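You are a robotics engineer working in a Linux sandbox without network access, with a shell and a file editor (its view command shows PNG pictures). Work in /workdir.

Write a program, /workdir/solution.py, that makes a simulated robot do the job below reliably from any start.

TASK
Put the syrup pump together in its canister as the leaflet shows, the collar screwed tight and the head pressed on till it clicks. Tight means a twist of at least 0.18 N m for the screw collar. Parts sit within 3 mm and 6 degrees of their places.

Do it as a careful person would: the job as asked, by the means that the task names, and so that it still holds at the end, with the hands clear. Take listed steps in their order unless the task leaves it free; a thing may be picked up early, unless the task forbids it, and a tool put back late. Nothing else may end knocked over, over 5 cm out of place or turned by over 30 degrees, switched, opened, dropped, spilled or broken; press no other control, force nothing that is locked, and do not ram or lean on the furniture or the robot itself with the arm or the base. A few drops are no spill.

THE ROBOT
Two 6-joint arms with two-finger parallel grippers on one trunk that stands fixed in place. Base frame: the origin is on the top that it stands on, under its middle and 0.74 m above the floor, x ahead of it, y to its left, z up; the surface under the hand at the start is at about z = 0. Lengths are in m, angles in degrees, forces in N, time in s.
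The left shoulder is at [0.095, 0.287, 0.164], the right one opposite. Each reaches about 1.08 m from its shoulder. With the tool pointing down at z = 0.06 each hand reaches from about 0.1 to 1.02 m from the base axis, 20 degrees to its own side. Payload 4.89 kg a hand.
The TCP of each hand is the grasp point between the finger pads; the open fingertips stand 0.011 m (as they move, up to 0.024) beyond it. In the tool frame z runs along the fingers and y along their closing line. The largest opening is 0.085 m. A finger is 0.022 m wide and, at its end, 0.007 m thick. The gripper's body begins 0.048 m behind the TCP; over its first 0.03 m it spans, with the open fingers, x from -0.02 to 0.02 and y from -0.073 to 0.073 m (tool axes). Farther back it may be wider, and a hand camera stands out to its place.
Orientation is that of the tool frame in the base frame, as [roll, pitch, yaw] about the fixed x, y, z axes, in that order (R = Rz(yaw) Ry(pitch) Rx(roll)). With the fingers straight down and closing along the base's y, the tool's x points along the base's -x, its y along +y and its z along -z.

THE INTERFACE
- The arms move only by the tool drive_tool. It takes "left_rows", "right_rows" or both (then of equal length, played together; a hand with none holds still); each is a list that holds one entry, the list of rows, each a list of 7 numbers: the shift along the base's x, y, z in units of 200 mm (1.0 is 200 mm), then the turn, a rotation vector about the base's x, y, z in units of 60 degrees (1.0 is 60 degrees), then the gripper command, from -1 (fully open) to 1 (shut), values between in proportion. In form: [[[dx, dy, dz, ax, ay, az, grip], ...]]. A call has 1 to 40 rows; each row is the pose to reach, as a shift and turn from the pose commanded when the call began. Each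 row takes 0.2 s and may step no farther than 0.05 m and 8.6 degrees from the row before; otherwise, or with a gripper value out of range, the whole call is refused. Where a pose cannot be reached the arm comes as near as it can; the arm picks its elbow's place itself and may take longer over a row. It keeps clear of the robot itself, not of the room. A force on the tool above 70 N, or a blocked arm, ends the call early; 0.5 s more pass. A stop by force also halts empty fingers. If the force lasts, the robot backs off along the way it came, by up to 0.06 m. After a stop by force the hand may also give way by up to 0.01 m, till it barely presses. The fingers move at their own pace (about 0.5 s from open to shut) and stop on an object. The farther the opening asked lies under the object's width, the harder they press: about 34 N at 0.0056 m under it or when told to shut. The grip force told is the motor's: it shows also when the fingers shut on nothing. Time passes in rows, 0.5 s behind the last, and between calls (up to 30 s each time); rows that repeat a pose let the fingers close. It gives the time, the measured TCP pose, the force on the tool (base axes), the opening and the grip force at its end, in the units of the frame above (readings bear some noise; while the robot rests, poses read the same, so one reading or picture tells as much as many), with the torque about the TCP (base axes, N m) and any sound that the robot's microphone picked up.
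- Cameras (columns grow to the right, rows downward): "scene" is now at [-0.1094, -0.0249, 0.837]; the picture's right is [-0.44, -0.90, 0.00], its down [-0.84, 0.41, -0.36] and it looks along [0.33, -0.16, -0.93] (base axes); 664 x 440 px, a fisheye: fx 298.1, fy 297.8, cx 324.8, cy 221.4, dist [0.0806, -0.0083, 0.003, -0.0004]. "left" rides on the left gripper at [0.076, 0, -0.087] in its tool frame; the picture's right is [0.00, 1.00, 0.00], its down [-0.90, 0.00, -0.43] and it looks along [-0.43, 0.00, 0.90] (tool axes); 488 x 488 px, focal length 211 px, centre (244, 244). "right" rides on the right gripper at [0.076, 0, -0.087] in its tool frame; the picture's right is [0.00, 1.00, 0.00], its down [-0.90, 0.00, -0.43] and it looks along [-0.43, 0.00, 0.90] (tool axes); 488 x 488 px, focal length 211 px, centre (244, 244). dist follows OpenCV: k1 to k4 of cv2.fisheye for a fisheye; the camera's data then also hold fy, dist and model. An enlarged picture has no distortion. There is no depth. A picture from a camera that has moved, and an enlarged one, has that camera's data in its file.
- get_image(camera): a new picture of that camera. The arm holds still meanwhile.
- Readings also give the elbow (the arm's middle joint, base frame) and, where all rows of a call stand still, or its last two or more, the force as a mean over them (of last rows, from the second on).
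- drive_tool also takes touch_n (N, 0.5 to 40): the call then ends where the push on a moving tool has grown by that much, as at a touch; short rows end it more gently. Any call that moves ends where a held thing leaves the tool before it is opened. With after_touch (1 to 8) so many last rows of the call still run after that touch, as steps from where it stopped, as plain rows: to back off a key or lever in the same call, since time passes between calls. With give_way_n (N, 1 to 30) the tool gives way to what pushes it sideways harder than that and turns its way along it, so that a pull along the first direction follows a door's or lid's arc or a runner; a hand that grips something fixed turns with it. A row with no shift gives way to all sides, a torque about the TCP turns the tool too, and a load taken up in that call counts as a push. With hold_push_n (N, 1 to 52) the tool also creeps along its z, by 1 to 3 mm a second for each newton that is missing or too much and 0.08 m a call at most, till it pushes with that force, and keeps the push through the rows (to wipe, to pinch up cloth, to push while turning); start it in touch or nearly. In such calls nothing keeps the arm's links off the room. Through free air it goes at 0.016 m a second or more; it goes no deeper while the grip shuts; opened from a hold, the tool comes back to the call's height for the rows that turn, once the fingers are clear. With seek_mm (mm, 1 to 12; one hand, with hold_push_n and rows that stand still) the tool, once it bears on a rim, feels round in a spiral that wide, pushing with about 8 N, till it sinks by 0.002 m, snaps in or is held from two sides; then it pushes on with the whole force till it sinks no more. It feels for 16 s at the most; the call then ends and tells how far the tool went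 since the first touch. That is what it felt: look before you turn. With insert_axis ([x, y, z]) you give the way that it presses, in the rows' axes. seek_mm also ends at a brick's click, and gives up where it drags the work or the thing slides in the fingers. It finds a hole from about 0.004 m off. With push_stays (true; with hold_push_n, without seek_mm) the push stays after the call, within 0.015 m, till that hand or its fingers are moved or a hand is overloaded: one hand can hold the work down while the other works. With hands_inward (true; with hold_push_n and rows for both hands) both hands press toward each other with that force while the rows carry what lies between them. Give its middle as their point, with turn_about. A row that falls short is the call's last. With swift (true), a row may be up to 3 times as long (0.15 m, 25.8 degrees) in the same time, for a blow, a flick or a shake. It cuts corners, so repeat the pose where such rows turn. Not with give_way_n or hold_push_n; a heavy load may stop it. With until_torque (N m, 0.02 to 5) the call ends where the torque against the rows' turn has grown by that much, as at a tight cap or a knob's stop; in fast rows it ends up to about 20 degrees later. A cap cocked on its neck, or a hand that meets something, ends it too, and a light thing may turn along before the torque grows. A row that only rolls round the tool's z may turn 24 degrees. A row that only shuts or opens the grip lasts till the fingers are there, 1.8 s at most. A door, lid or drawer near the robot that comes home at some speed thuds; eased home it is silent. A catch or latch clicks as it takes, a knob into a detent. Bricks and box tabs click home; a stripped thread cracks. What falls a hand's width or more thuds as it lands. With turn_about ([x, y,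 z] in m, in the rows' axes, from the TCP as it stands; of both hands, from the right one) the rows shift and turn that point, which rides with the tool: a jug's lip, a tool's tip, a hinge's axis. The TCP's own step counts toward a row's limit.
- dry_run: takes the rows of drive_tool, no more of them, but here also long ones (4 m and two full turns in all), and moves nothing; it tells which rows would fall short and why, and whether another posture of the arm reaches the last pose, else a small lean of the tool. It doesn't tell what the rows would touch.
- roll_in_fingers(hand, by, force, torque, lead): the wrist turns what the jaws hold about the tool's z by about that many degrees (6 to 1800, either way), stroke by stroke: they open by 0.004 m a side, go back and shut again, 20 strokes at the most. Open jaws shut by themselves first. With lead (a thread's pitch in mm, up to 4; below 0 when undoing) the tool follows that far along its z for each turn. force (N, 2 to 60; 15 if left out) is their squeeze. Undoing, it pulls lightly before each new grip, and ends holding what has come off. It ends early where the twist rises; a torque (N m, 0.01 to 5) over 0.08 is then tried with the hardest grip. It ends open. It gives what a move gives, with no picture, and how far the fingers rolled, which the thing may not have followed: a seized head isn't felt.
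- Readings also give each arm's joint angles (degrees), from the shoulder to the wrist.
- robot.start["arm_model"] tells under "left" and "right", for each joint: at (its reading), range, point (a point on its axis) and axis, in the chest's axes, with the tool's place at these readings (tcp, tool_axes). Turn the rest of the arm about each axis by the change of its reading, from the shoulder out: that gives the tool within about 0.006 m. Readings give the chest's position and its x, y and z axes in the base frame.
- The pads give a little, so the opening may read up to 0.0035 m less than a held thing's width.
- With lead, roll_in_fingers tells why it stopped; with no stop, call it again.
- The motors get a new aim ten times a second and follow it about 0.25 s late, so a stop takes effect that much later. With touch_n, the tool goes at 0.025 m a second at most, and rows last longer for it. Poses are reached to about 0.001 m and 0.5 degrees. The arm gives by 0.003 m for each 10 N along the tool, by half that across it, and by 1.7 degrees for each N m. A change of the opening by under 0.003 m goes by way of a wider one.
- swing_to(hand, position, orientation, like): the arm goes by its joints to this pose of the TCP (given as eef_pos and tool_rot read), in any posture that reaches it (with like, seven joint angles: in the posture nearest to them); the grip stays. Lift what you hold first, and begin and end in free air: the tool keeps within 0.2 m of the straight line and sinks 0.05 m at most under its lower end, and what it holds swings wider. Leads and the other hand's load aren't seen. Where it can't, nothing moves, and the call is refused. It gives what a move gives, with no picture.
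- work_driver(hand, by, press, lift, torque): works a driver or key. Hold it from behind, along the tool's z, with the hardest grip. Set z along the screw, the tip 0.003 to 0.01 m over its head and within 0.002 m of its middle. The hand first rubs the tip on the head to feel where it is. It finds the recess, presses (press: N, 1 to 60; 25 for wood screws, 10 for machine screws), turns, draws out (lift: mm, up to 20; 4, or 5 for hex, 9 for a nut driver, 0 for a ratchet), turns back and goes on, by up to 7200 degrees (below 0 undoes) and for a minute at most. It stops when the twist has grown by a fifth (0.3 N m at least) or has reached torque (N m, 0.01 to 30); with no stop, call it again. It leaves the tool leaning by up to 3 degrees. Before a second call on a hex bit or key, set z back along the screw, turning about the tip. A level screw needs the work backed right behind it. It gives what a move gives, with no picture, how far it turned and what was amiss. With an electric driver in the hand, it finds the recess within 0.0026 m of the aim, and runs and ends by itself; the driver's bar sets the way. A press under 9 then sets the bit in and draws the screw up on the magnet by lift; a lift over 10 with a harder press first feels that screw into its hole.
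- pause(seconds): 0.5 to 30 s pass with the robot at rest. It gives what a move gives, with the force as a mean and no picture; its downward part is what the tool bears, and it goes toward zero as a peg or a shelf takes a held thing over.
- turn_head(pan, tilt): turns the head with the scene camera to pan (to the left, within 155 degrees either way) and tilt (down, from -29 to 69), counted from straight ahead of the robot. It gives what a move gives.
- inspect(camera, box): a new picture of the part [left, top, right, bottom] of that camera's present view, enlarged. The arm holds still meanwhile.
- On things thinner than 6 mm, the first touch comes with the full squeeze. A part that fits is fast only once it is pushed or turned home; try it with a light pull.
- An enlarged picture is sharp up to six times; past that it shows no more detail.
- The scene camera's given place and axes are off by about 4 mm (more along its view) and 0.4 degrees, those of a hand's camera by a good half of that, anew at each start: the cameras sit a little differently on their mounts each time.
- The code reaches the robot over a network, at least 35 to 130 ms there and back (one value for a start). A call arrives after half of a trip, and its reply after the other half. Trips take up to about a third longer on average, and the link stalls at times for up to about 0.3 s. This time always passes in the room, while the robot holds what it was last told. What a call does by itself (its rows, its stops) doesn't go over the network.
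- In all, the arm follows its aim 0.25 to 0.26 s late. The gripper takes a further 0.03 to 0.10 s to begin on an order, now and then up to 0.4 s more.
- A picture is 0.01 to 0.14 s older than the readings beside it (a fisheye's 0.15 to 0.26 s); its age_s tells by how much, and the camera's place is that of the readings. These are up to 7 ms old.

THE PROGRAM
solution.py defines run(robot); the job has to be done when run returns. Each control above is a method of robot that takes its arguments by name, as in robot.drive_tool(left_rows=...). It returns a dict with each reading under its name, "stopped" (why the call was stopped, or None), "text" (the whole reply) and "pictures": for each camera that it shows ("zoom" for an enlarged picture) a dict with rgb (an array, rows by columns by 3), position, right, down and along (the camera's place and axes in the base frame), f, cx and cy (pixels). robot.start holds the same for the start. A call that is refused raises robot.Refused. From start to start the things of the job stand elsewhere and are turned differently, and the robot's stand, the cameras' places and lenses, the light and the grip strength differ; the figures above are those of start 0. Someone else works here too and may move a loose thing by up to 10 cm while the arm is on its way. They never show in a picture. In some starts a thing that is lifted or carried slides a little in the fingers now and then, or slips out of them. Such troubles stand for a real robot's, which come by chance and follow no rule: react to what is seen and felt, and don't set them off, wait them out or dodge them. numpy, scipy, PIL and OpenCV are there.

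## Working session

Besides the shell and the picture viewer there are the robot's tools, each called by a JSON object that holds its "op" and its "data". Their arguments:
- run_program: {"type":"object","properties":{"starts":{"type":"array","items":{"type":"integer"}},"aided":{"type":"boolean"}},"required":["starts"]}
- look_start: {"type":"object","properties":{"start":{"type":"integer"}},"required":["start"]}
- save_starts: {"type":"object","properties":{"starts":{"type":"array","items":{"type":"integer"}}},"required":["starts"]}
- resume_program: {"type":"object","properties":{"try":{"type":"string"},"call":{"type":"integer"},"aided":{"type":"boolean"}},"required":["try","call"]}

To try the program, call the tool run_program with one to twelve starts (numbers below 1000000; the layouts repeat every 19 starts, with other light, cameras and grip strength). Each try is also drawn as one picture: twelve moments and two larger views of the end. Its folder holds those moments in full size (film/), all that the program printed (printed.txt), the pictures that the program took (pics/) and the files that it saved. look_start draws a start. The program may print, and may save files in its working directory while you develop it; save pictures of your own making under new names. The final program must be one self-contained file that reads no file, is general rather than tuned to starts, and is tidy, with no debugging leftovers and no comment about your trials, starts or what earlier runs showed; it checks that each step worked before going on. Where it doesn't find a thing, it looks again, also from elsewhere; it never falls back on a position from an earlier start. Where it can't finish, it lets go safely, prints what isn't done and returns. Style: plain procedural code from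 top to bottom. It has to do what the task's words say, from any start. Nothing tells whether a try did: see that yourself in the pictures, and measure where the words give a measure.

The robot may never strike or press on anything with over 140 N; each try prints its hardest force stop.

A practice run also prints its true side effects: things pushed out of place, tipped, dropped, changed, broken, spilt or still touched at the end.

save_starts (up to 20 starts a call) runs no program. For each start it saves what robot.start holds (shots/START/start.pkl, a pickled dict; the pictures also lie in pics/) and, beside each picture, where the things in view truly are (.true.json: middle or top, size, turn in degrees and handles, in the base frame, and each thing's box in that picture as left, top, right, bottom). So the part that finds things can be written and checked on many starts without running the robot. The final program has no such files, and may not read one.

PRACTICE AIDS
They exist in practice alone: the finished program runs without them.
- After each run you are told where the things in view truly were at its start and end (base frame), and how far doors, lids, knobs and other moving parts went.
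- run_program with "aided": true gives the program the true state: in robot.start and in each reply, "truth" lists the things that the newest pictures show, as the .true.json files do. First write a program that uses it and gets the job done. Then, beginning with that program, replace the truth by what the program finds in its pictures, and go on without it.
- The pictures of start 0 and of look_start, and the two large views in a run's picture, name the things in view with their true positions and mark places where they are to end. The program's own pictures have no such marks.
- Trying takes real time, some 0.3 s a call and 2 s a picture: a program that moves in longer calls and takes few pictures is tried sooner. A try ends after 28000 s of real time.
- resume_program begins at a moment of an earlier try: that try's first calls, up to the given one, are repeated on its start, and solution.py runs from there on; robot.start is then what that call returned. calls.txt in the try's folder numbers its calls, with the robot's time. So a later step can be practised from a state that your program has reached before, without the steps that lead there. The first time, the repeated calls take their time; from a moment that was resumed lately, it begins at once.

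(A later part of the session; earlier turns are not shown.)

```bash
cd /workdir && cat src/[a-z]_*.py | diff - solution.py && echo same && diff solution.py old/solution_v4.py && echo same4 && wc solution.py
```

```text
same
same4
 1896 11938 95582 solution.py
```

{"op": "run_program", "data": {"starts": [126,127,128,129,130,131,132]}}

```text
start 126: the program ran to its end; ended at 867 s after 401 calls; force stops 0; side effects: none; picture: runs/048_start126/film.png
truly, at the start (base frame, m): syrup canister middle [0.296, -0.026, 0.072], turned 111.0 degrees; pump barrel middle [0.217, 0.155, 0.023], turned 62.0 degrees; steel spring middle [0.428, 0.245, 0.029], turned -47.0 degrees; pump plunger middle [0.422, 0.305, 0.046], turned 170.0 degrees; portion ring middle [0.376, -0.251, 0.015], turned -3.0 degrees; screw collar middle [0.2, -0.277, 0.021], turned -63.0 degrees; pump head middle [0.266, -0.203, 0.017], turned -163.0 degrees; leaflet middle [0.607, -0.059, 0.133], turned -87.0 degrees; parts board middle [0.348, -0.34, 0.017], turned -82.0 degrees; parts board middle [0.325, 0.221, 0.042], turned -94.0 degrees
truly, at the end (base frame, m): syrup canister middle [0.296, -0.026, 0.072], turned 111.0 degrees; steel spring middle [0.295, -0.025, 0.113], turned -118.0 degrees; pump plunger middle [0.296, -0.026, 0.172], turned -144.0 degrees; portion ring middle [0.296, -0.026, 0.169], turned 11.0 degrees; screw collar middle [0.296, -0.026, 0.146], turned 136.0 degrees; pump head middle [0.323, -0.016, 0.212], turned 111.0 degrees
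The collar is tightened to 0.37 N m.
The pump is put together; its head sits 0.7 mm and 0.6 degrees off.

start 127: the program ran to its end; ended at 946 s after 435 calls; force stops 0; side effects: none; picture: runs/048_start127/film.png
truly, at the start (base frame, m): syrup canister middle [0.347, -0.041, 0.072], turned 15.0 degrees; pump barrel middle [0.452, 0.269, 0.022], turned 178.0 degrees; steel spring middle [0.41, 0.372, 0.029], turned -155.0 degrees; pump plunger middle [0.279, 0.125, 0.038], turned -166.0 degrees; portion ring middle [0.379, -0.367, 0.015], turned -117.0 degrees; screw collar middle [0.297, -0.196, 0.025], turned 104.0 degrees; pump head middle [0.231, -0.341, 0.023], turned -64.0 degrees; leaflet middle [0.607, -0.018, 0.133], turned -92.0 degrees; parts board middle [0.338, -0.278, 0.017], turned -87.0 degrees; parts board middle [0.366, 0.285, 0.042], turned -90.0 degrees
truly, at the end (base frame, m): syrup canister middle [0.346, -0.041, 0.072], turned 7.0 degrees; pump barrel middle [0.346, -0.041, 0.093], turned -45.0 degrees; pump plunger middle [0.346, -0.041, 0.172], turned 115.0 degrees; portion ring middle [0.346, -0.041, 0.169], turned 17.0 degrees; screw collar middle [0.346, -0.041, 0.146], turned -80.0 degrees; pump head middle [0.349, -0.07, 0.212], turned 6.0 degrees
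The collar is tightened to 0.36 N m.
The pump is put together; its head sits 0.6 mm and 1.7 degrees off.

start 128: the program ran to its end; ended at 902 s after 394 calls; force stops 0; side effects: none; picture: runs/048_start128/film.png
truly, at the start (base frame, m): syrup canister middle [0.374, -0.066, 0.072], turned 128.0 degrees; pump barrel middle [0.318, 0.275, 0.023], turned -127.0 degrees; valve ball middle [0.281, 0.202, 0.027], turned -86.0 degrees; steel spring middle [0.208, 0.163, 0.029], turned -59.0 degrees; pump plunger middle [0.23, 0.091, 0.038], turned -82.0 degrees; portion ring middle [0.359, -0.194, 0.007], turned 22.0 degrees; screw collar middle [0.305, -0.29, 0.025], turned 44.0 degrees; pump head middle [0.216, -0.227, 0.015], turned 129.0 degrees; leaflet middle [0.625, -0.061, 0.133], turned -87.0 degrees; parts board middle [0.303, -0.351, 0.017], turned -107.0 degrees; parts board middle [0.317, 0.265, 0.042], turned -86.0 degrees
truly, at the end (base frame, m): syrup canister middle [0.374, -0.066, 0.072], turned 128.0 degrees; pump barrel middle [0.374, -0.065, 0.093], turned -76.0 degrees; valve ball middle [0.373, -0.066, 0.085], turned 99.0 degrees; pump plunger middle [0.374, -0.065, 0.172], turned -2.0 degrees; portion ring middle [0.374, -0.065, 0.169], turned 51.0 degrees; screw collar middle [0.374, -0.066, 0.146], turned -116.0 degrees; pump head middle [0.397, -0.047, 0.212], turned 128.0 degrees
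The collar is tightened to 0.38 N m.
The pump is put together; its head sits 0.8 mm and 0.5 degrees off.

start 129: the program ran to its end; ended at 941 s after 436 calls; force stops 0; side effects: none; picture: runs/048_start129/film.png
truly, at the start (base frame, m): syrup canister middle [0.294, -0.075, 0.072], turned -174.0 degrees; pump barrel middle [0.233, 0.303, 0.022], turned -13.0 degrees; steel spring middle [0.301, 0.335, 0.029], turned 28.0 degrees; pump plunger middle [0.227, 0.213, 0.046], turned -61.0 degrees; portion ring middle [0.307, 0.056, 0.007], turned -28.0 degrees; screw collar middle [0.431, -0.342, 0.022], turned 3.0 degrees; leaflet middle [0.602, -0.026, 0.133], turned -95.0 degrees; parts board middle [0.326, 0.239, 0.042], turned -103.0 degrees
truly, at the end (base frame, m): syrup canister middle [0.293, -0.075, 0.072], turned -174.0 degrees; pump plunger middle [0.294, -0.075, 0.172], turned -118.0 degrees; portion ring middle [0.294, -0.075, 0.169], turned -46.0 degrees; screw collar middle [0.293, -0.075, 0.146], turned -160.0 degrees; pump head middle [0.291, -0.047, 0.212], turned -174.0 degrees
The collar is tightened to 0.45 N m.
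The pump is put together; its head sits 0.4 mm and 1.6 degrees off.

start 130: the program ran to its end; ended at 895 s after 399 calls; force stops 0; side effects: none; picture: runs/048_start130/film.png
truly, at the start (base frame, m): syrup canister middle [0.388, -0.126, 0.072], turned 42.0 degrees; pump barrel middle [0.397, 0.237, 0.022], turned -170.0 degrees; steel spring middle [0.261, -0.045, 0.021], turned 57.0 degrees; pump plunger middle [0.331, 0.101, 0.046], turned 25.0 degrees; portion ring middle [0.482, -0.311, 0.007], turned -4.0 degrees; screw collar middle [0.223, -0.289, 0.017], turned 168.0 degrees; leaflet middle [0.618, -0.16, 0.133], turned -92.0 degrees; parts board middle [0.322, 0.148, 0.042], turned -79.0 degrees; parts board middle [0.305, -0.469, 0.017], turned -102.0 degrees
truly, at the end (base frame, m): syrup canister middle [0.388, -0.126, 0.072], turned 42.0 degrees; pump barrel middle [0.388, -0.127, 0.093], turned -70.0 degrees; pump plunger middle [0.388, -0.126, 0.172], turned 64.0 degrees; portion ring middle [0.388, -0.127, 0.169], turned -6.0 degrees; screw collar middle [0.388, -0.126, 0.146], turned 110.0 degrees; pump head middle [0.408, -0.148, 0.212], turned 42.0 degrees; parts board middle [0.305, -0.469, 0.017], turned -102.0 degrees
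The collar is tightened to 0.44 N m.
The pump is put together; its head sits 0.6 mm and 0.8 degrees off.

start 131: the program ran to its end; ended at 895 s after 421 calls; force stops 0; side effects: none; picture: runs/048_start131/film.png
truly, at the start (base frame, m): syrup canister middle [0.333, -0.05, 0.072], turned -90.0 degrees; pump barrel middle [0.348, 0.069, 0.015], turned 138.0 degrees; steel spring middle [0.444, 0.28, 0.029], turned -38.0 degrees; pump plunger middle [0.233, 0.032, 0.038], turned -130.0 degrees; portion ring middle [0.267, -0.198, 0.007], turned -48.0 degrees; screw collar middle [0.459, -0.141, 0.017], turned -169.0 degrees; leaflet middle [0.614, -0.035, 0.133], turned -92.0 degrees; parts board middle [0.344, 0.233, 0.042], turned -83.0 degrees
truly, at the end (base frame, m): syrup canister middle [0.332, -0.05, 0.072], turned -95.0 degrees; pump barrel middle [0.333, -0.05, 0.093], turned -65.0 degrees; steel spring middle [0.332, -0.051, 0.113], turned -123.0 degrees; pump plunger middle [0.333, -0.05, 0.172], turned -92.0 degrees; portion ring middle [0.333, -0.05, 0.169], turned -139.0 degrees; screw collar middle [0.332, -0.05, 0.146], turned -36.0 degrees; pump head middle [0.304, -0.048, 0.212], turned -94.0 degrees
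The collar is tightened to 0.57 N m.
The pump is put together; its head sits 0.4 mm and 1.4 degrees off.

start 132: the program ran to its end; ended at 914 s after 429 calls; force stops 0; side effects: none; picture: runs/048_start132/film.png
truly, at the start (base frame, m): syrup canister middle [0.246, -0.057, 0.072], turned 129.0 degrees; pump barrel middle [0.548, 0.341, 0.015], turned 33.0 degrees; valve ball middle [0.319, 0.179, 0.027], turned -91.0 degrees; steel spring middle [0.442, 0.027, 0.021], turned -47.0 degrees; pump plunger middle [0.458, 0.183, 0.046], turned -77.0 degrees; portion ring middle [0.207, -0.301, 0.015], turned 89.0 degrees; screw collar middle [0.397, -0.105, 0.017], turned 32.0 degrees; pump head middle [0.34, -0.274, 0.023], turned -164.0 degrees; leaflet middle [0.613, -0.018, 0.133], turned -86.0 degrees; parts board middle [0.322, -0.297, 0.017], turned -84.0 degrees; parts board middle [0.36, 0.238, 0.042], turned -91.0 degrees
truly, at the end (base frame, m): syrup canister middle [0.246, -0.057, 0.072], turned 129.0 degrees; pump barrel middle [0.246, -0.057, 0.093], turned -180.0 degrees; valve ball middle [0.247, -0.057, 0.085], turned -121.0 degrees; steel spring middle [0.245, -0.057, 0.113], turned -174.0 degrees; pump plunger middle [0.246, -0.056, 0.172], turned -134.0 degrees; portion ring middle [0.246, -0.056, 0.169], turned -123.0 degrees; screw collar middle [0.246, -0.057, 0.146], turned 139.0 degrees; pump head middle [0.269, -0.038, 0.212], turned 129.0 degrees
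The collar is tightened to 0.61 N m.
The pump is put together; its head sits 0.6 mm and 2.0 degrees off.
```

View /workdir/runs/048_start129/film.png

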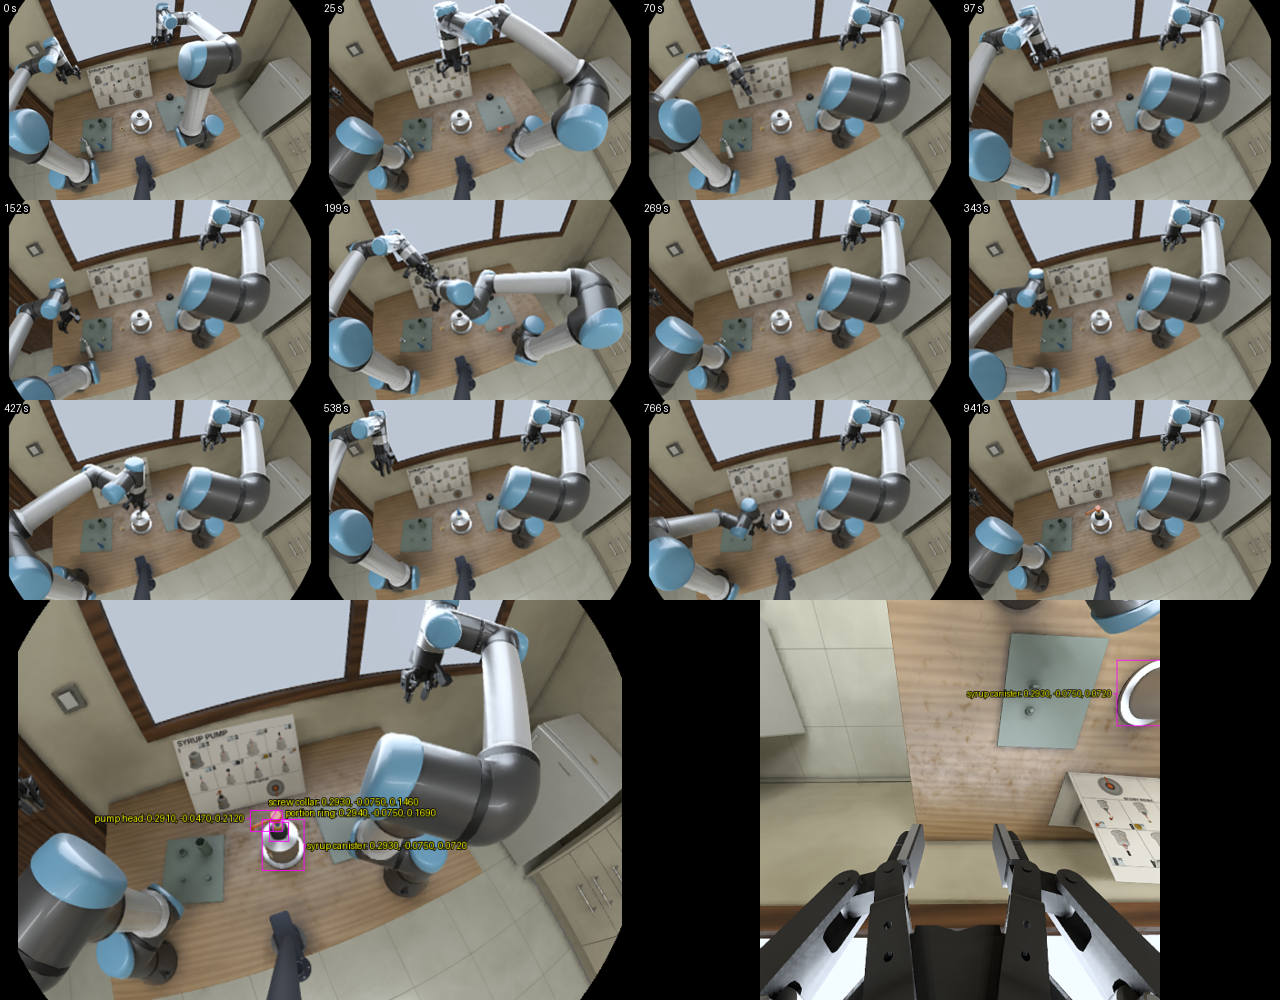

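```bash
cd /workdir && for d in runs/047_* runs/048_*; do echo "== $d"; cat $d/printed.txt | head -20; ls $d; done 2>&1 | head -200; cat tools/rep.sh
```

```text
== runs/047_start120
The collar is tightened to 0.38 N m.
Trouble: the head is not where it was.
The pump is put together; its head sits 1.0 mm and 1.0 degrees off.
calls.txt
film
film.png
pics
printed.txt
solution.py
== runs/047_start121
The collar is tightened to 0.46 N m.
The pump is put together; its head sits 0.3 mm and 2.0 degrees off.
calls.txt
film
film.png
pics
printed.txt
solution.py
== runs/047_start122
The collar is tightened to 0.38 N m.
Trouble: the ring is not where it was.
The pump is put together; its head sits 0.6 mm and 1.3 degrees off.
calls.txt
film
film.png
pics
printed.txt
solution.py
== runs/047_start123
The collar is tightened to 0.55 N m.
The pump is put together; its head sits 0.9 mm and 0.9 degrees off.
calls.txt
film
film.png
pics
printed.txt
solution.py
== runs/047_start124
The collar is tightened to 0.39 N m.
The pump is put together; its head sits 0.6 mm and 1.0 degrees off.
calls.txt
film
film.png
pics
printed.txt
solution.py
== runs/047_start125
The collar is tightened to 0.37 N m.
Trouble: the ring slipped out of the fingers.
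The pump is put together; its head sits 0.3 mm and 0.7 degrees off.
calls.txt
film
film.png
pics
printed.txt
solution.py
== runs/047_start133
The collar is tightened to 0.53 N m.
The pump is put together; its head sits 0.4 mm and 0.9 degrees off.
calls.txt
film
film.png
pics
printed.txt
solution.py
== runs/048_start126
The collar is tightened to 0.37 N m.
The pump is put together; its head sits 0.7 mm and 0.6 degrees off.
calls.txt
film
film.png
pics
printed.txt
solution.py
== runs/048_start127
The collar is tightened to 0.36 N m.
The pump is put together; its head sits 0.6 mm and 1.7 degrees off.
calls.txt
film
film.png
pics
printed.txt
solution.py
== runs/048_start128
The collar is tightened to 0.38 N m.
The pump is put together; its head sits 0.8 mm and 0.5 degrees off.
calls.txt
film
film.png
pics
printed.txt
solution.py
== runs/048_start129
The collar is tightened to 0.45 N m.
The pump is put together; its head sits 0.4 mm and 1.6 degrees off.
calls.txt
film
film.png
pics
printed.txt
solution.py
== runs/048_start130
The collar is tightened to 0.44 N m.
The pump is put together; its head sits 0.6 mm and 0.8 degrees off.
calls.txt
film
film.png
pics
printed.txt
solution.py
== runs/048_start131
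The collar is tightened to 0.57 N m.
The pump is put together; its head sits 0.4 mm and 1.4 degrees off.
calls.txt
film
film.png
pics
printed.txt
solution.py
== runs/048_start132
The collar is tightened to 0.61 N m.
The pump is put together; its head sits 0.6 mm and 2.0 degrees off.
calls.txt
film
film.png
pics
printed.txt
solution.py
# rep.sh NNN : short report of a batch
for d in /workdir/runs/$1_*; do echo "== $d $(grep END $d/log.txt)"; grep -E "ome_in head" $d/log.txt | tail -1 | cut -c1-140; grep -E "leant|thud|False|crack" $d/log.txt | cut -c1-170 | head -4; grep -B${2:-1} "TROUBLE" $d/log.txt | cut -c1-170 | head -9; done
```

{"op": "run_program", "data": {"starts": [134,135,136,137,138,139,140,141,142,143]}}

```text
start 134: the program ran to its end; ended at 956 s after 440 calls; force stops 0; side effects: none; picture: runs/049_start134/film.png
truly, at the start (base frame, m): syrup canister middle [0.334, -0.099, 0.072], turned 54.0 degrees; pump barrel middle [0.46, 0.18, 0.023], turned 77.0 degrees; valve ball middle [0.315, 0.137, 0.027], turned -91.0 degrees; steel spring middle [0.364, 0.305, 0.029], turned -89.0 degrees; pump plunger middle [0.181, 0.226, 0.009], turned 179.0 degrees; portion ring middle [0.323, -0.512, 0.015], turned 68.0 degrees; screw collar middle [0.241, -0.343, 0.025], turned 53.0 degrees; pump head middle [0.362, -0.399, 0.023], turned -76.0 degrees; leaflet middle [0.614, -0.107, 0.133], turned -91.0 degrees; parts board middle [0.356, 0.196, 0.042], turned -91.0 degrees; parts board middle [0.32, -0.413, 0.017], turned -113.0 degrees
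truly, at the end (base frame, m): syrup canister middle [0.333, -0.099, 0.072], turned 54.0 degrees; pump barrel middle [0.333, -0.1, 0.093], turned -42.0 degrees; valve ball middle [0.334, -0.1, 0.085], turned -7.0 degrees; steel spring middle [0.333, -0.099, 0.113], turned 177.0 degrees; pump plunger middle [0.333, -0.099, 0.172], turned -141.0 degrees; portion ring middle [0.334, -0.1, 0.169], turned 81.0 degrees; screw collar middle [0.333, -0.099, 0.146], turned 9.0 degrees; pump head middle [0.357, -0.116, 0.213], turned 54.0 degrees; parts board middle [0.32, -0.413, 0.017], turned -113.0 degrees
The collar is tightened to 0.39 N m.
The pump is put together; its head sits 0.9 mm and 1.9 degrees off.

start 135: the program ran to its end; ended at 957 s after 429 calls; force stops 0; side effects: none; picture: runs/049_start135/film.png
truly, at the start (base frame, m): syrup canister middle [0.281, -0.087, 0.072], turned -22.0 degrees; pump barrel middle [0.45, 0.341, 0.022], turned -120.0 degrees; steel spring middle [0.268, 0.328, 0.029], turned 83.0 degrees; pump plunger middle [0.214, 0.081, 0.038], turned 150.0 degrees; portion ring middle [0.152, -0.215, 0.007], turned -15.0 degrees; screw collar middle [0.432, -0.217, 0.025], turned -5.0 degrees; pump head middle [0.343, -0.427, 0.023], turned 84.0 degrees; leaflet middle [0.617, -0.061, 0.133], turned -92.0 degrees; parts board middle [0.358, -0.32, 0.017], turned -90.0 degrees; parts board middle [0.345, 0.253, 0.042], turned -102.0 degrees
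truly, at the end (base frame, m): syrup canister middle [0.281, -0.087, 0.072], turned -22.0 degrees; pump barrel middle [0.281, -0.087, 0.093], turned -104.0 degrees; pump plunger middle [0.282, -0.087, 0.172], turned -73.0 degrees; portion ring middle [0.282, -0.087, 0.169], turned -46.0 degrees; screw collar middle [0.281, -0.087, 0.146], turned -49.0 degrees; pump head middle [0.27, -0.113, 0.212], turned -23.0 degrees
The collar is tightened to 0.50 N m.
The pump is put together; its head sits 0.7 mm and 1.7 degrees off.

start 136: the program ran to its end; ended at 909 s after 407 calls; force stops 0; side effects: none; picture: runs/049_start136/film.png
truly, at the start (base frame, m): syrup canister middle [0.4, 0.022, 0.072], turned -3.0 degrees; pump barrel middle [0.419, 0.232, 0.022], turned 86.0 degrees; steel spring middle [0.226, 0.091, 0.021], turned 146.0 degrees; pump plunger middle [0.276, 0.071, 0.038], turned -94.0 degrees; portion ring middle [0.246, -0.051, 0.007], turned -113.0 degrees; screw collar middle [0.235, -0.28, 0.025], turned -60.0 degrees; pump head middle [0.461, -0.311, 0.018], turned 60.0 degrees; leaflet middle [0.602, 0.103, 0.133], turned -93.0 degrees; parts board middle [0.307, -0.271, 0.017], turned -77.0 degrees; parts board middle [0.341, 0.334, 0.042], turned -94.0 degrees
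truly, at the end (base frame, m): syrup canister middle [0.4, 0.022, 0.072], turned -3.0 degrees; pump barrel middle [0.4, 0.022, 0.093], turned 118.0 degrees; pump plunger middle [0.4, 0.022, 0.172], turned 54.0 degrees; portion ring middle [0.4, 0.022, 0.169], turned 143.0 degrees; screw collar middle [0.4, 0.022, 0.146], turned 135.0 degrees; pump head middle [0.399, -0.007, 0.212], turned -3.0 degrees
The collar is tightened to 0.45 N m.
The pump is put together; its head sits 0.5 mm and 0.9 degrees off.

start 137: the program ran to its end; ended at 906 s after 421 calls; force stops 0; side effects: none; picture: runs/049_start137/film.png
truly, at the start (base frame, m): syrup canister middle [0.387, -0.069, 0.072], turned -32.0 degrees; pump barrel middle [0.275, 0.141, 0.017], turned 37.0 degrees; steel spring middle [0.406, 0.313, 0.029], turned 172.0 degrees; pump plunger middle [0.47, 0.076, 0.038], turned -149.0 degrees; portion ring middle [0.387, -0.195, 0.007], turned 125.0 degrees; screw collar middle [0.339, -0.29, 0.025], turned -73.0 degrees; pump head middle [0.411, -0.428, 0.023], turned -20.0 degrees; parts board middle [0.313, 0.265, 0.042], turned -106.0 degrees; leaflet middle [0.613, -0.056, 0.133], turned -93.0 degrees
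truly, at the end (base frame, m): syrup canister middle [0.386, -0.069, 0.072], turned -31.0 degrees; pump barrel middle [0.387, -0.068, 0.093], turned -30.0 degrees; steel spring middle [0.386, -0.069, 0.113], turned -27.0 degrees; pump plunger middle [0.387, -0.069, 0.172], turned 170.0 degrees; portion ring middle [0.387, -0.069, 0.169], turned -12.0 degrees; screw collar middle [0.386, -0.069, 0.146], turned -72.0 degrees; pump head middle [0.372, -0.094, 0.212], turned -31.0 degrees
The collar is tightened to 0.52 N m.
The pump is put together; its head sits 0.3 mm and 1.5 degrees off.

start 138: the program ran to its end; ended at 914 s after 414 calls; force stops 0; side effects: none; picture: runs/049_start138/film.png
truly, at the start (base frame, m): syrup canister middle [0.394, 0.07, 0.072], turned -7.0 degrees; pump barrel middle [0.192, 0.233, 0.017], turned 136.0 degrees; steel spring middle [0.366, 0.244, 0.029], turned 82.0 degrees; pump plunger middle [0.287, 0.271, 0.046], turned 172.0 degrees; portion ring middle [0.406, -0.127, 0.015], turned 127.0 degrees; screw collar middle [0.444, -0.278, 0.025], turned 87.0 degrees; pump head middle [0.284, -0.201, 0.023], turned 120.0 degrees; leaflet middle [0.601, 0.112, 0.133], turned -94.0 degrees; parts board middle [0.31, 0.343, 0.042], turned -106.0 degrees; parts board middle [0.338, -0.193, 0.017], turned -87.0 degrees
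truly, at the end (base frame, m): syrup canister middle [0.393, 0.069, 0.072], turned -8.0 degrees; steel spring middle [0.393, 0.07, 0.113], turned 101.0 degrees; pump plunger middle [0.394, 0.069, 0.172], turned -79.0 degrees; portion ring middle [0.394, 0.069, 0.169], turned 129.0 degrees; screw collar middle [0.393, 0.069, 0.146], turned 174.0 degrees; pump head middle [0.391, 0.04, 0.212], turned -7.0 degrees
The collar is tightened to 0.37 N m.
The pump is put together; its head sits 0.6 mm and 1.6 degrees off.

start 139: the program ran to its end; ended at 1135 s after 518 calls; force stops 0; side effects: none; picture: runs/049_start139/film.png
truly, at the start (base frame, m): syrup canister middle [0.316, 0.016, 0.072], turned -126.0 degrees; pump barrel middle [0.264, 0.177, 0.015], turned 172.0 degrees; steel spring middle [0.367, 0.362, 0.029], turned 33.0 degrees; pump plunger middle [0.426, 0.416, 0.046], turned -135.0 degrees; portion ring middle [0.449, -0.232, 0.015], turned 136.0 degrees; screw collar middle [0.406, -0.327, 0.025], turned -170.0 degrees; pump head middle [0.217, -0.217, 0.023], turned -98.0 degrees; leaflet middle [0.608, 0.019, 0.133], turned -92.0 degrees; parts board middle [0.343, -0.235, 0.017], turned -78.0 degrees; parts board middle [0.328, 0.369, 0.042], turned -94.0 degrees
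truly, at the end (base frame, m): syrup canister middle [0.316, 0.016, 0.072], turned -126.0 degrees; steel spring middle [0.316, 0.016, 0.113], turned -136.0 degrees; pump plunger middle [0.316, 0.017, 0.172], turned 127.0 degrees; portion ring middle [0.316, 0.017, 0.169], turned 83.0 degrees; screw collar middle [0.316, 0.016, 0.146], turned -150.0 degrees; pump head middle [0.292, 0.034, 0.212], turned -126.0 degrees
The collar is tightened to 0.37 N m.
Trouble: the ring is not where it was.
Trouble: the head slipped out of the fingers.
The pump is put together; its head sits 0.4 mm and 1.7 degrees off.

start 140: the program ran to its end; ended at 981 s after 426 calls; force stops 0; side effects: none; picture: runs/049_start140/film.png
truly, at the start (base frame, m): syrup canister middle [0.19, -0.062, 0.072], turned 171.0 degrees; pump barrel middle [0.207, 0.278, 0.023], turned -72.0 degrees; steel spring middle [0.398, 0.253, 0.029], turned 105.0 degrees; pump plunger middle [0.384, 0.191, 0.046], turned -129.0 degrees; portion ring middle [0.316, 0.018, 0.007], turned 7.0 degrees; screw collar middle [0.379, -0.172, 0.017], turned -119.0 degrees; pump head middle [0.333, -0.442, 0.023], turned 115.0 degrees; leaflet middle [0.568, -0.067, 0.133], turned -90.0 degrees; parts board middle [0.262, -0.364, 0.017], turned -100.0 degrees; parts board middle [0.301, 0.186, 0.042], turned -89.0 degrees
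truly, at the end (base frame, m): syrup canister middle [0.19, -0.062, 0.072], turned 171.0 degrees; steel spring middle [0.19, -0.062, 0.113], turned -130.0 degrees; pump plunger middle [0.19, -0.062, 0.172], turned 159.0 degrees; portion ring middle [0.19, -0.062, 0.169], turned 33.0 degrees; screw collar middle [0.19, -0.062, 0.146], turned 63.0 degrees; pump head middle [0.194, -0.033, 0.212], turned 172.0 degrees
The collar is tightened to 0.38 N m.
The pump is put together; its head sits 0.6 mm and 0.9 degrees off.

start 141: the program ran to its end; ended at 923 s after 391 calls; force stops 0; side effects: none; picture: runs/049_start141/film.png
truly, at the start (base frame, m): syrup canister middle [0.344, 0.003, 0.072], turned -106.0 degrees; pump barrel middle [0.322, 0.213, 0.022], turned 94.0 degrees; steel spring middle [0.194, 0.227, 0.029], turned -86.0 degrees; pump plunger middle [0.244, 0.328, 0.046], turned -33.0 degrees; portion ring middle [0.217, -0.231, 0.015], turned 118.0 degrees; screw collar middle [0.199, -0.372, 0.025], turned 49.0 degrees; pump head middle [0.399, -0.355, 0.023], turned 161.0 degrees; leaflet middle [0.562, 0.036, 0.133], turned -88.0 degrees; parts board middle [0.304, 0.307, 0.042], turned -86.0 degrees
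truly, at the end (base frame, m): syrup canister middle [0.344, 0.003, 0.072], turned -106.0 degrees; pump plunger middle [0.343, 0.003, 0.172], turned 27.0 degrees; portion ring middle [0.343, 0.003, 0.169], turned 149.0 degrees; screw collar middle [0.344, 0.003, 0.146], turned 39.0 degrees; pump head middle [0.315, 0.011, 0.212], turned -106.0 degrees
The collar is tightened to 0.42 N m.
The pump is put together; its head sits 0.7 mm and 0.8 degrees off.

start 142: the program ran to its end; ended at 986 s after 444 calls; force stops 0; side effects: none; picture: runs/049_start142/film.png
truly, at the start (base frame, m): syrup canister middle [0.378, -0.051, 0.072], turned 135.0 degrees; pump barrel middle [0.249, 0.262, 0.023], turned 5.0 degrees; steel spring middle [0.237, 0.032, 0.021], turned -63.0 degrees; pump plunger middle [0.333, 0.188, 0.046], turned -164.0 degrees; portion ring middle [0.432, -0.414, 0.015], turned -126.0 degrees; screw collar middle [0.339, -0.219, 0.017], turned 124.0 degrees; pump head middle [0.388, -0.534, 0.018], turned -6.0 degrees; leaflet middle [0.631, -0.131, 0.133], turned -89.0 degrees; parts board middle [0.356, 0.208, 0.042], turned -88.0 degrees; parts board middle [0.341, -0.411, 0.017], turned -75.0 degrees
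truly, at the end (base frame, m): syrup canister middle [0.378, -0.051, 0.072], turned 135.0 degrees; pump plunger middle [0.377, -0.051, 0.172], turned -171.0 degrees; portion ring middle [0.377, -0.051, 0.169], turned -106.0 degrees; screw collar middle [0.378, -0.051, 0.146], turned 23.0 degrees; pump head middle [0.398, -0.03, 0.212], turned 135.0 degrees; parts board middle [0.341, -0.411, 0.017], turned -75.0 degrees
Trouble: the collar is not where it was.
The collar is tightened to 0.71 N m.
The pump is put together; its head sits 0.5 mm and 0.5 degrees off.

start 143: the program ran to its end; ended at 956 s after 402 calls; force stops 0; side effects: pump head is still touched; picture: runs/049_start143/film.png
truly, at the start (base frame, m): syrup canister middle [0.279, -0.047, 0.072], turned 102.0 degrees; pump barrel middle [0.358, -0.179, 0.015], turned 31.0 degrees; steel spring middle [0.147, 0.128, 0.029], turned 136.0 degrees; pump plunger middle [0.345, 0.334, 0.046], turned 85.0 degrees; portion ring middle [0.394, -0.041, 0.007], turned 89.0 degrees; screw collar middle [0.213, -0.423, 0.025], turned -64.0 degrees; pump head middle [0.202, -0.188, 0.015], turned 88.0 degrees; leaflet middle [0.556, -0.151, 0.133], turned -93.0 degrees; parts board middle [0.305, -0.378, 0.017], turned -91.0 degrees; parts board middle [0.248, 0.218, 0.042], turned -80.0 degrees
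truly, at the end (base frame, m): syrup canister middle [0.278, -0.047, 0.072], turned 100.0 degrees; pump barrel middle [0.278, -0.047, 0.093], turned 104.0 degrees; pump plunger middle [0.278, -0.047, 0.172], turned 42.0 degrees; portion ring middle [0.278, -0.047, 0.169], turned -4.0 degrees; screw collar middle [0.278, -0.047, 0.146], turned 109.0 degrees; pump head middle [0.416, 0.016, 0.374], turned -26.0 degrees; leaflet middle [0.556, -0.151, 0.133], turned -93.0 degrees; parts board middle [0.248, 0.219, 0.042], turned -80.0 degrees
The collar is tightened to 0.46 N m.
Trouble: no free way for the left arm.
Trouble: no free way for the left arm.
Trouble: no free way for the left arm.
Trouble: no free way for the left arm.
Trouble: no free way for the left arm.
Trouble: no free way for the left arm.
Trouble: no free way for the left arm.
Trouble: no free way for the left arm.
Trouble: no free way for the left arm.
Trouble: no free way for the left arm.
Trouble: no free way for the left arm.
Trouble: no free way for the left arm.
Giving up, as the step failed again and again. Not done: head.
The hands could not be parked: no free way for the left arm.
```

View /workdir/runs/049_start143/film.png

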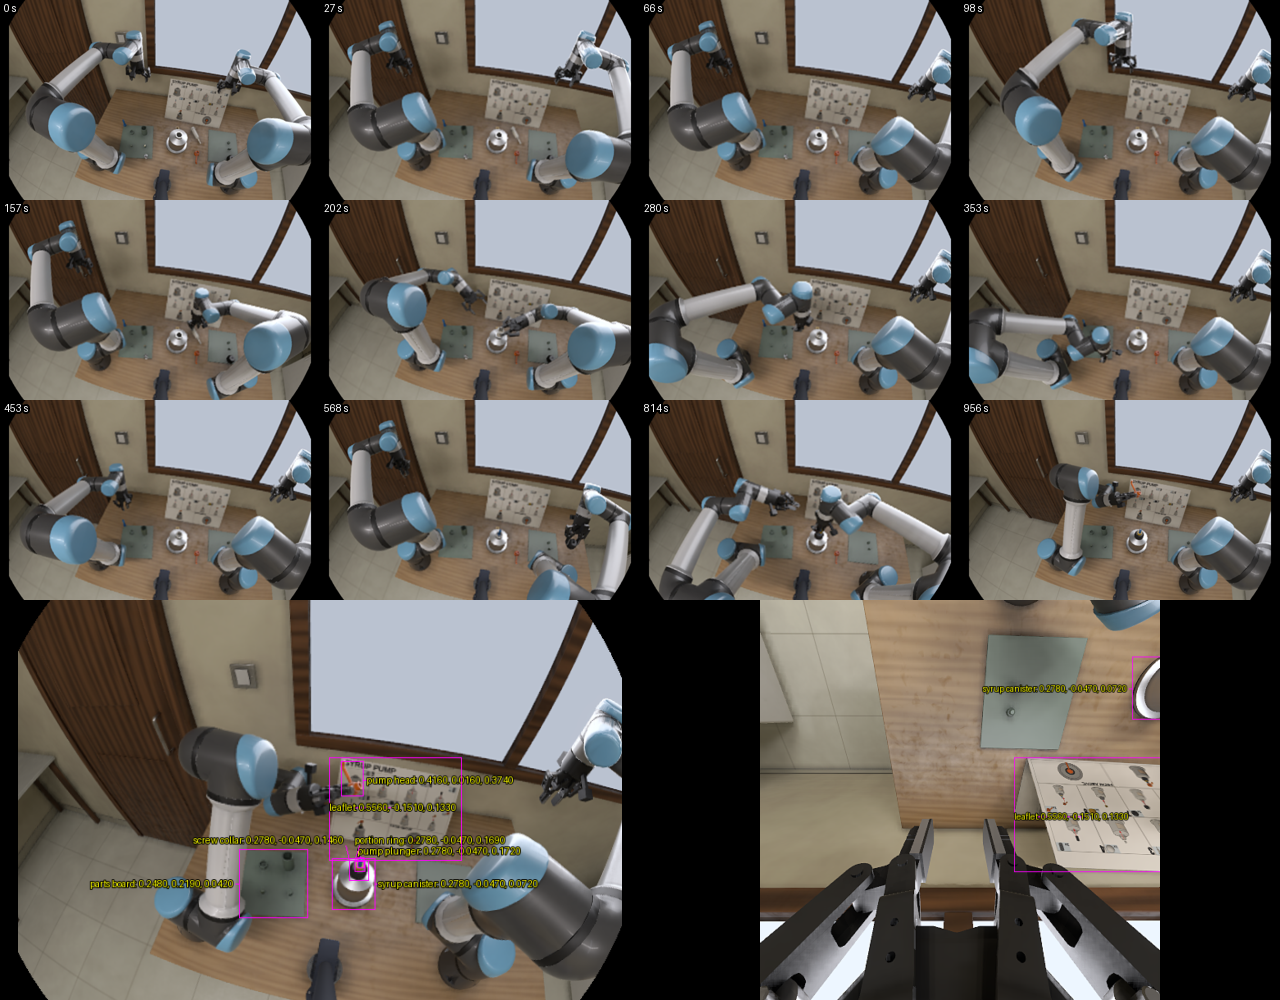

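```bash
cd /workdir && tail -50 runs/049_start143/calls.txt | cut -c1-260; ls runs/049_start143/pics | tail -20
```

```text
353 861.8 s inspect
354 868.8 s drive_tool
355 871.1 s drive_tool
356 871.2 s inspect
357 872.2 s drive_tool
358 873.1 s drive_tool
359 876.9 s drive_tool
360 877.7 s drive_tool
361 878.6 s drive_tool
362 879.4 s drive_tool
363 880.3 s drive_tool
364 881.1 s drive_tool
365 882.1 s drive_tool
366 884.0 s drive_tool
367 887.2 s drive_tool
368 893.2 s drive_tool
369 896.2 s drive_tool
370 900.0 s drive_tool
371 900.1 s inspect
372 900.3 s inspect
373 903.7 s drive_tool
374 907.4 s drive_tool
375 910.6 s drive_tool
376 910.8 s inspect
377 911.8 s drive_tool
378 912.6 s drive_tool
379 916.4 s drive_tool
380 917.3 s drive_tool
381 918.1 s drive_tool
382 919.0 s drive_tool
383 919.8 s drive_tool
384 920.6 s drive_tool
385 921.5 s drive_tool
386 923.0 s drive_tool
387 924.1 s drive_tool
388 926.1 s drive_tool
389 927.7 s drive_tool
390 931.6 s drive_tool
391 935.0 s drive_tool
392 936.9 s pause
393 938.9 s pause
394 940.9 s pause
395 942.8 s pause
396 944.7 s pause
397 946.7 s pause
398 948.6 s pause
399 950.5 s pause
400 952.4 s pause
401 954.3 s pause
402 956.2 s pause
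388_zoom.json
388_zoom.png
389_zoom.json
389_zoom.png
391_zoom.json
391_zoom.png
393_zoom.json
393_zoom.png
396_zoom.json
396_zoom.png
397_zoom.json
397_zoom.png
400_zoom.json
400_zoom.png
415_zoom.json
415_zoom.png
416_zoom.json
416_zoom.png
421_zoom.json
421_zoom.png
```

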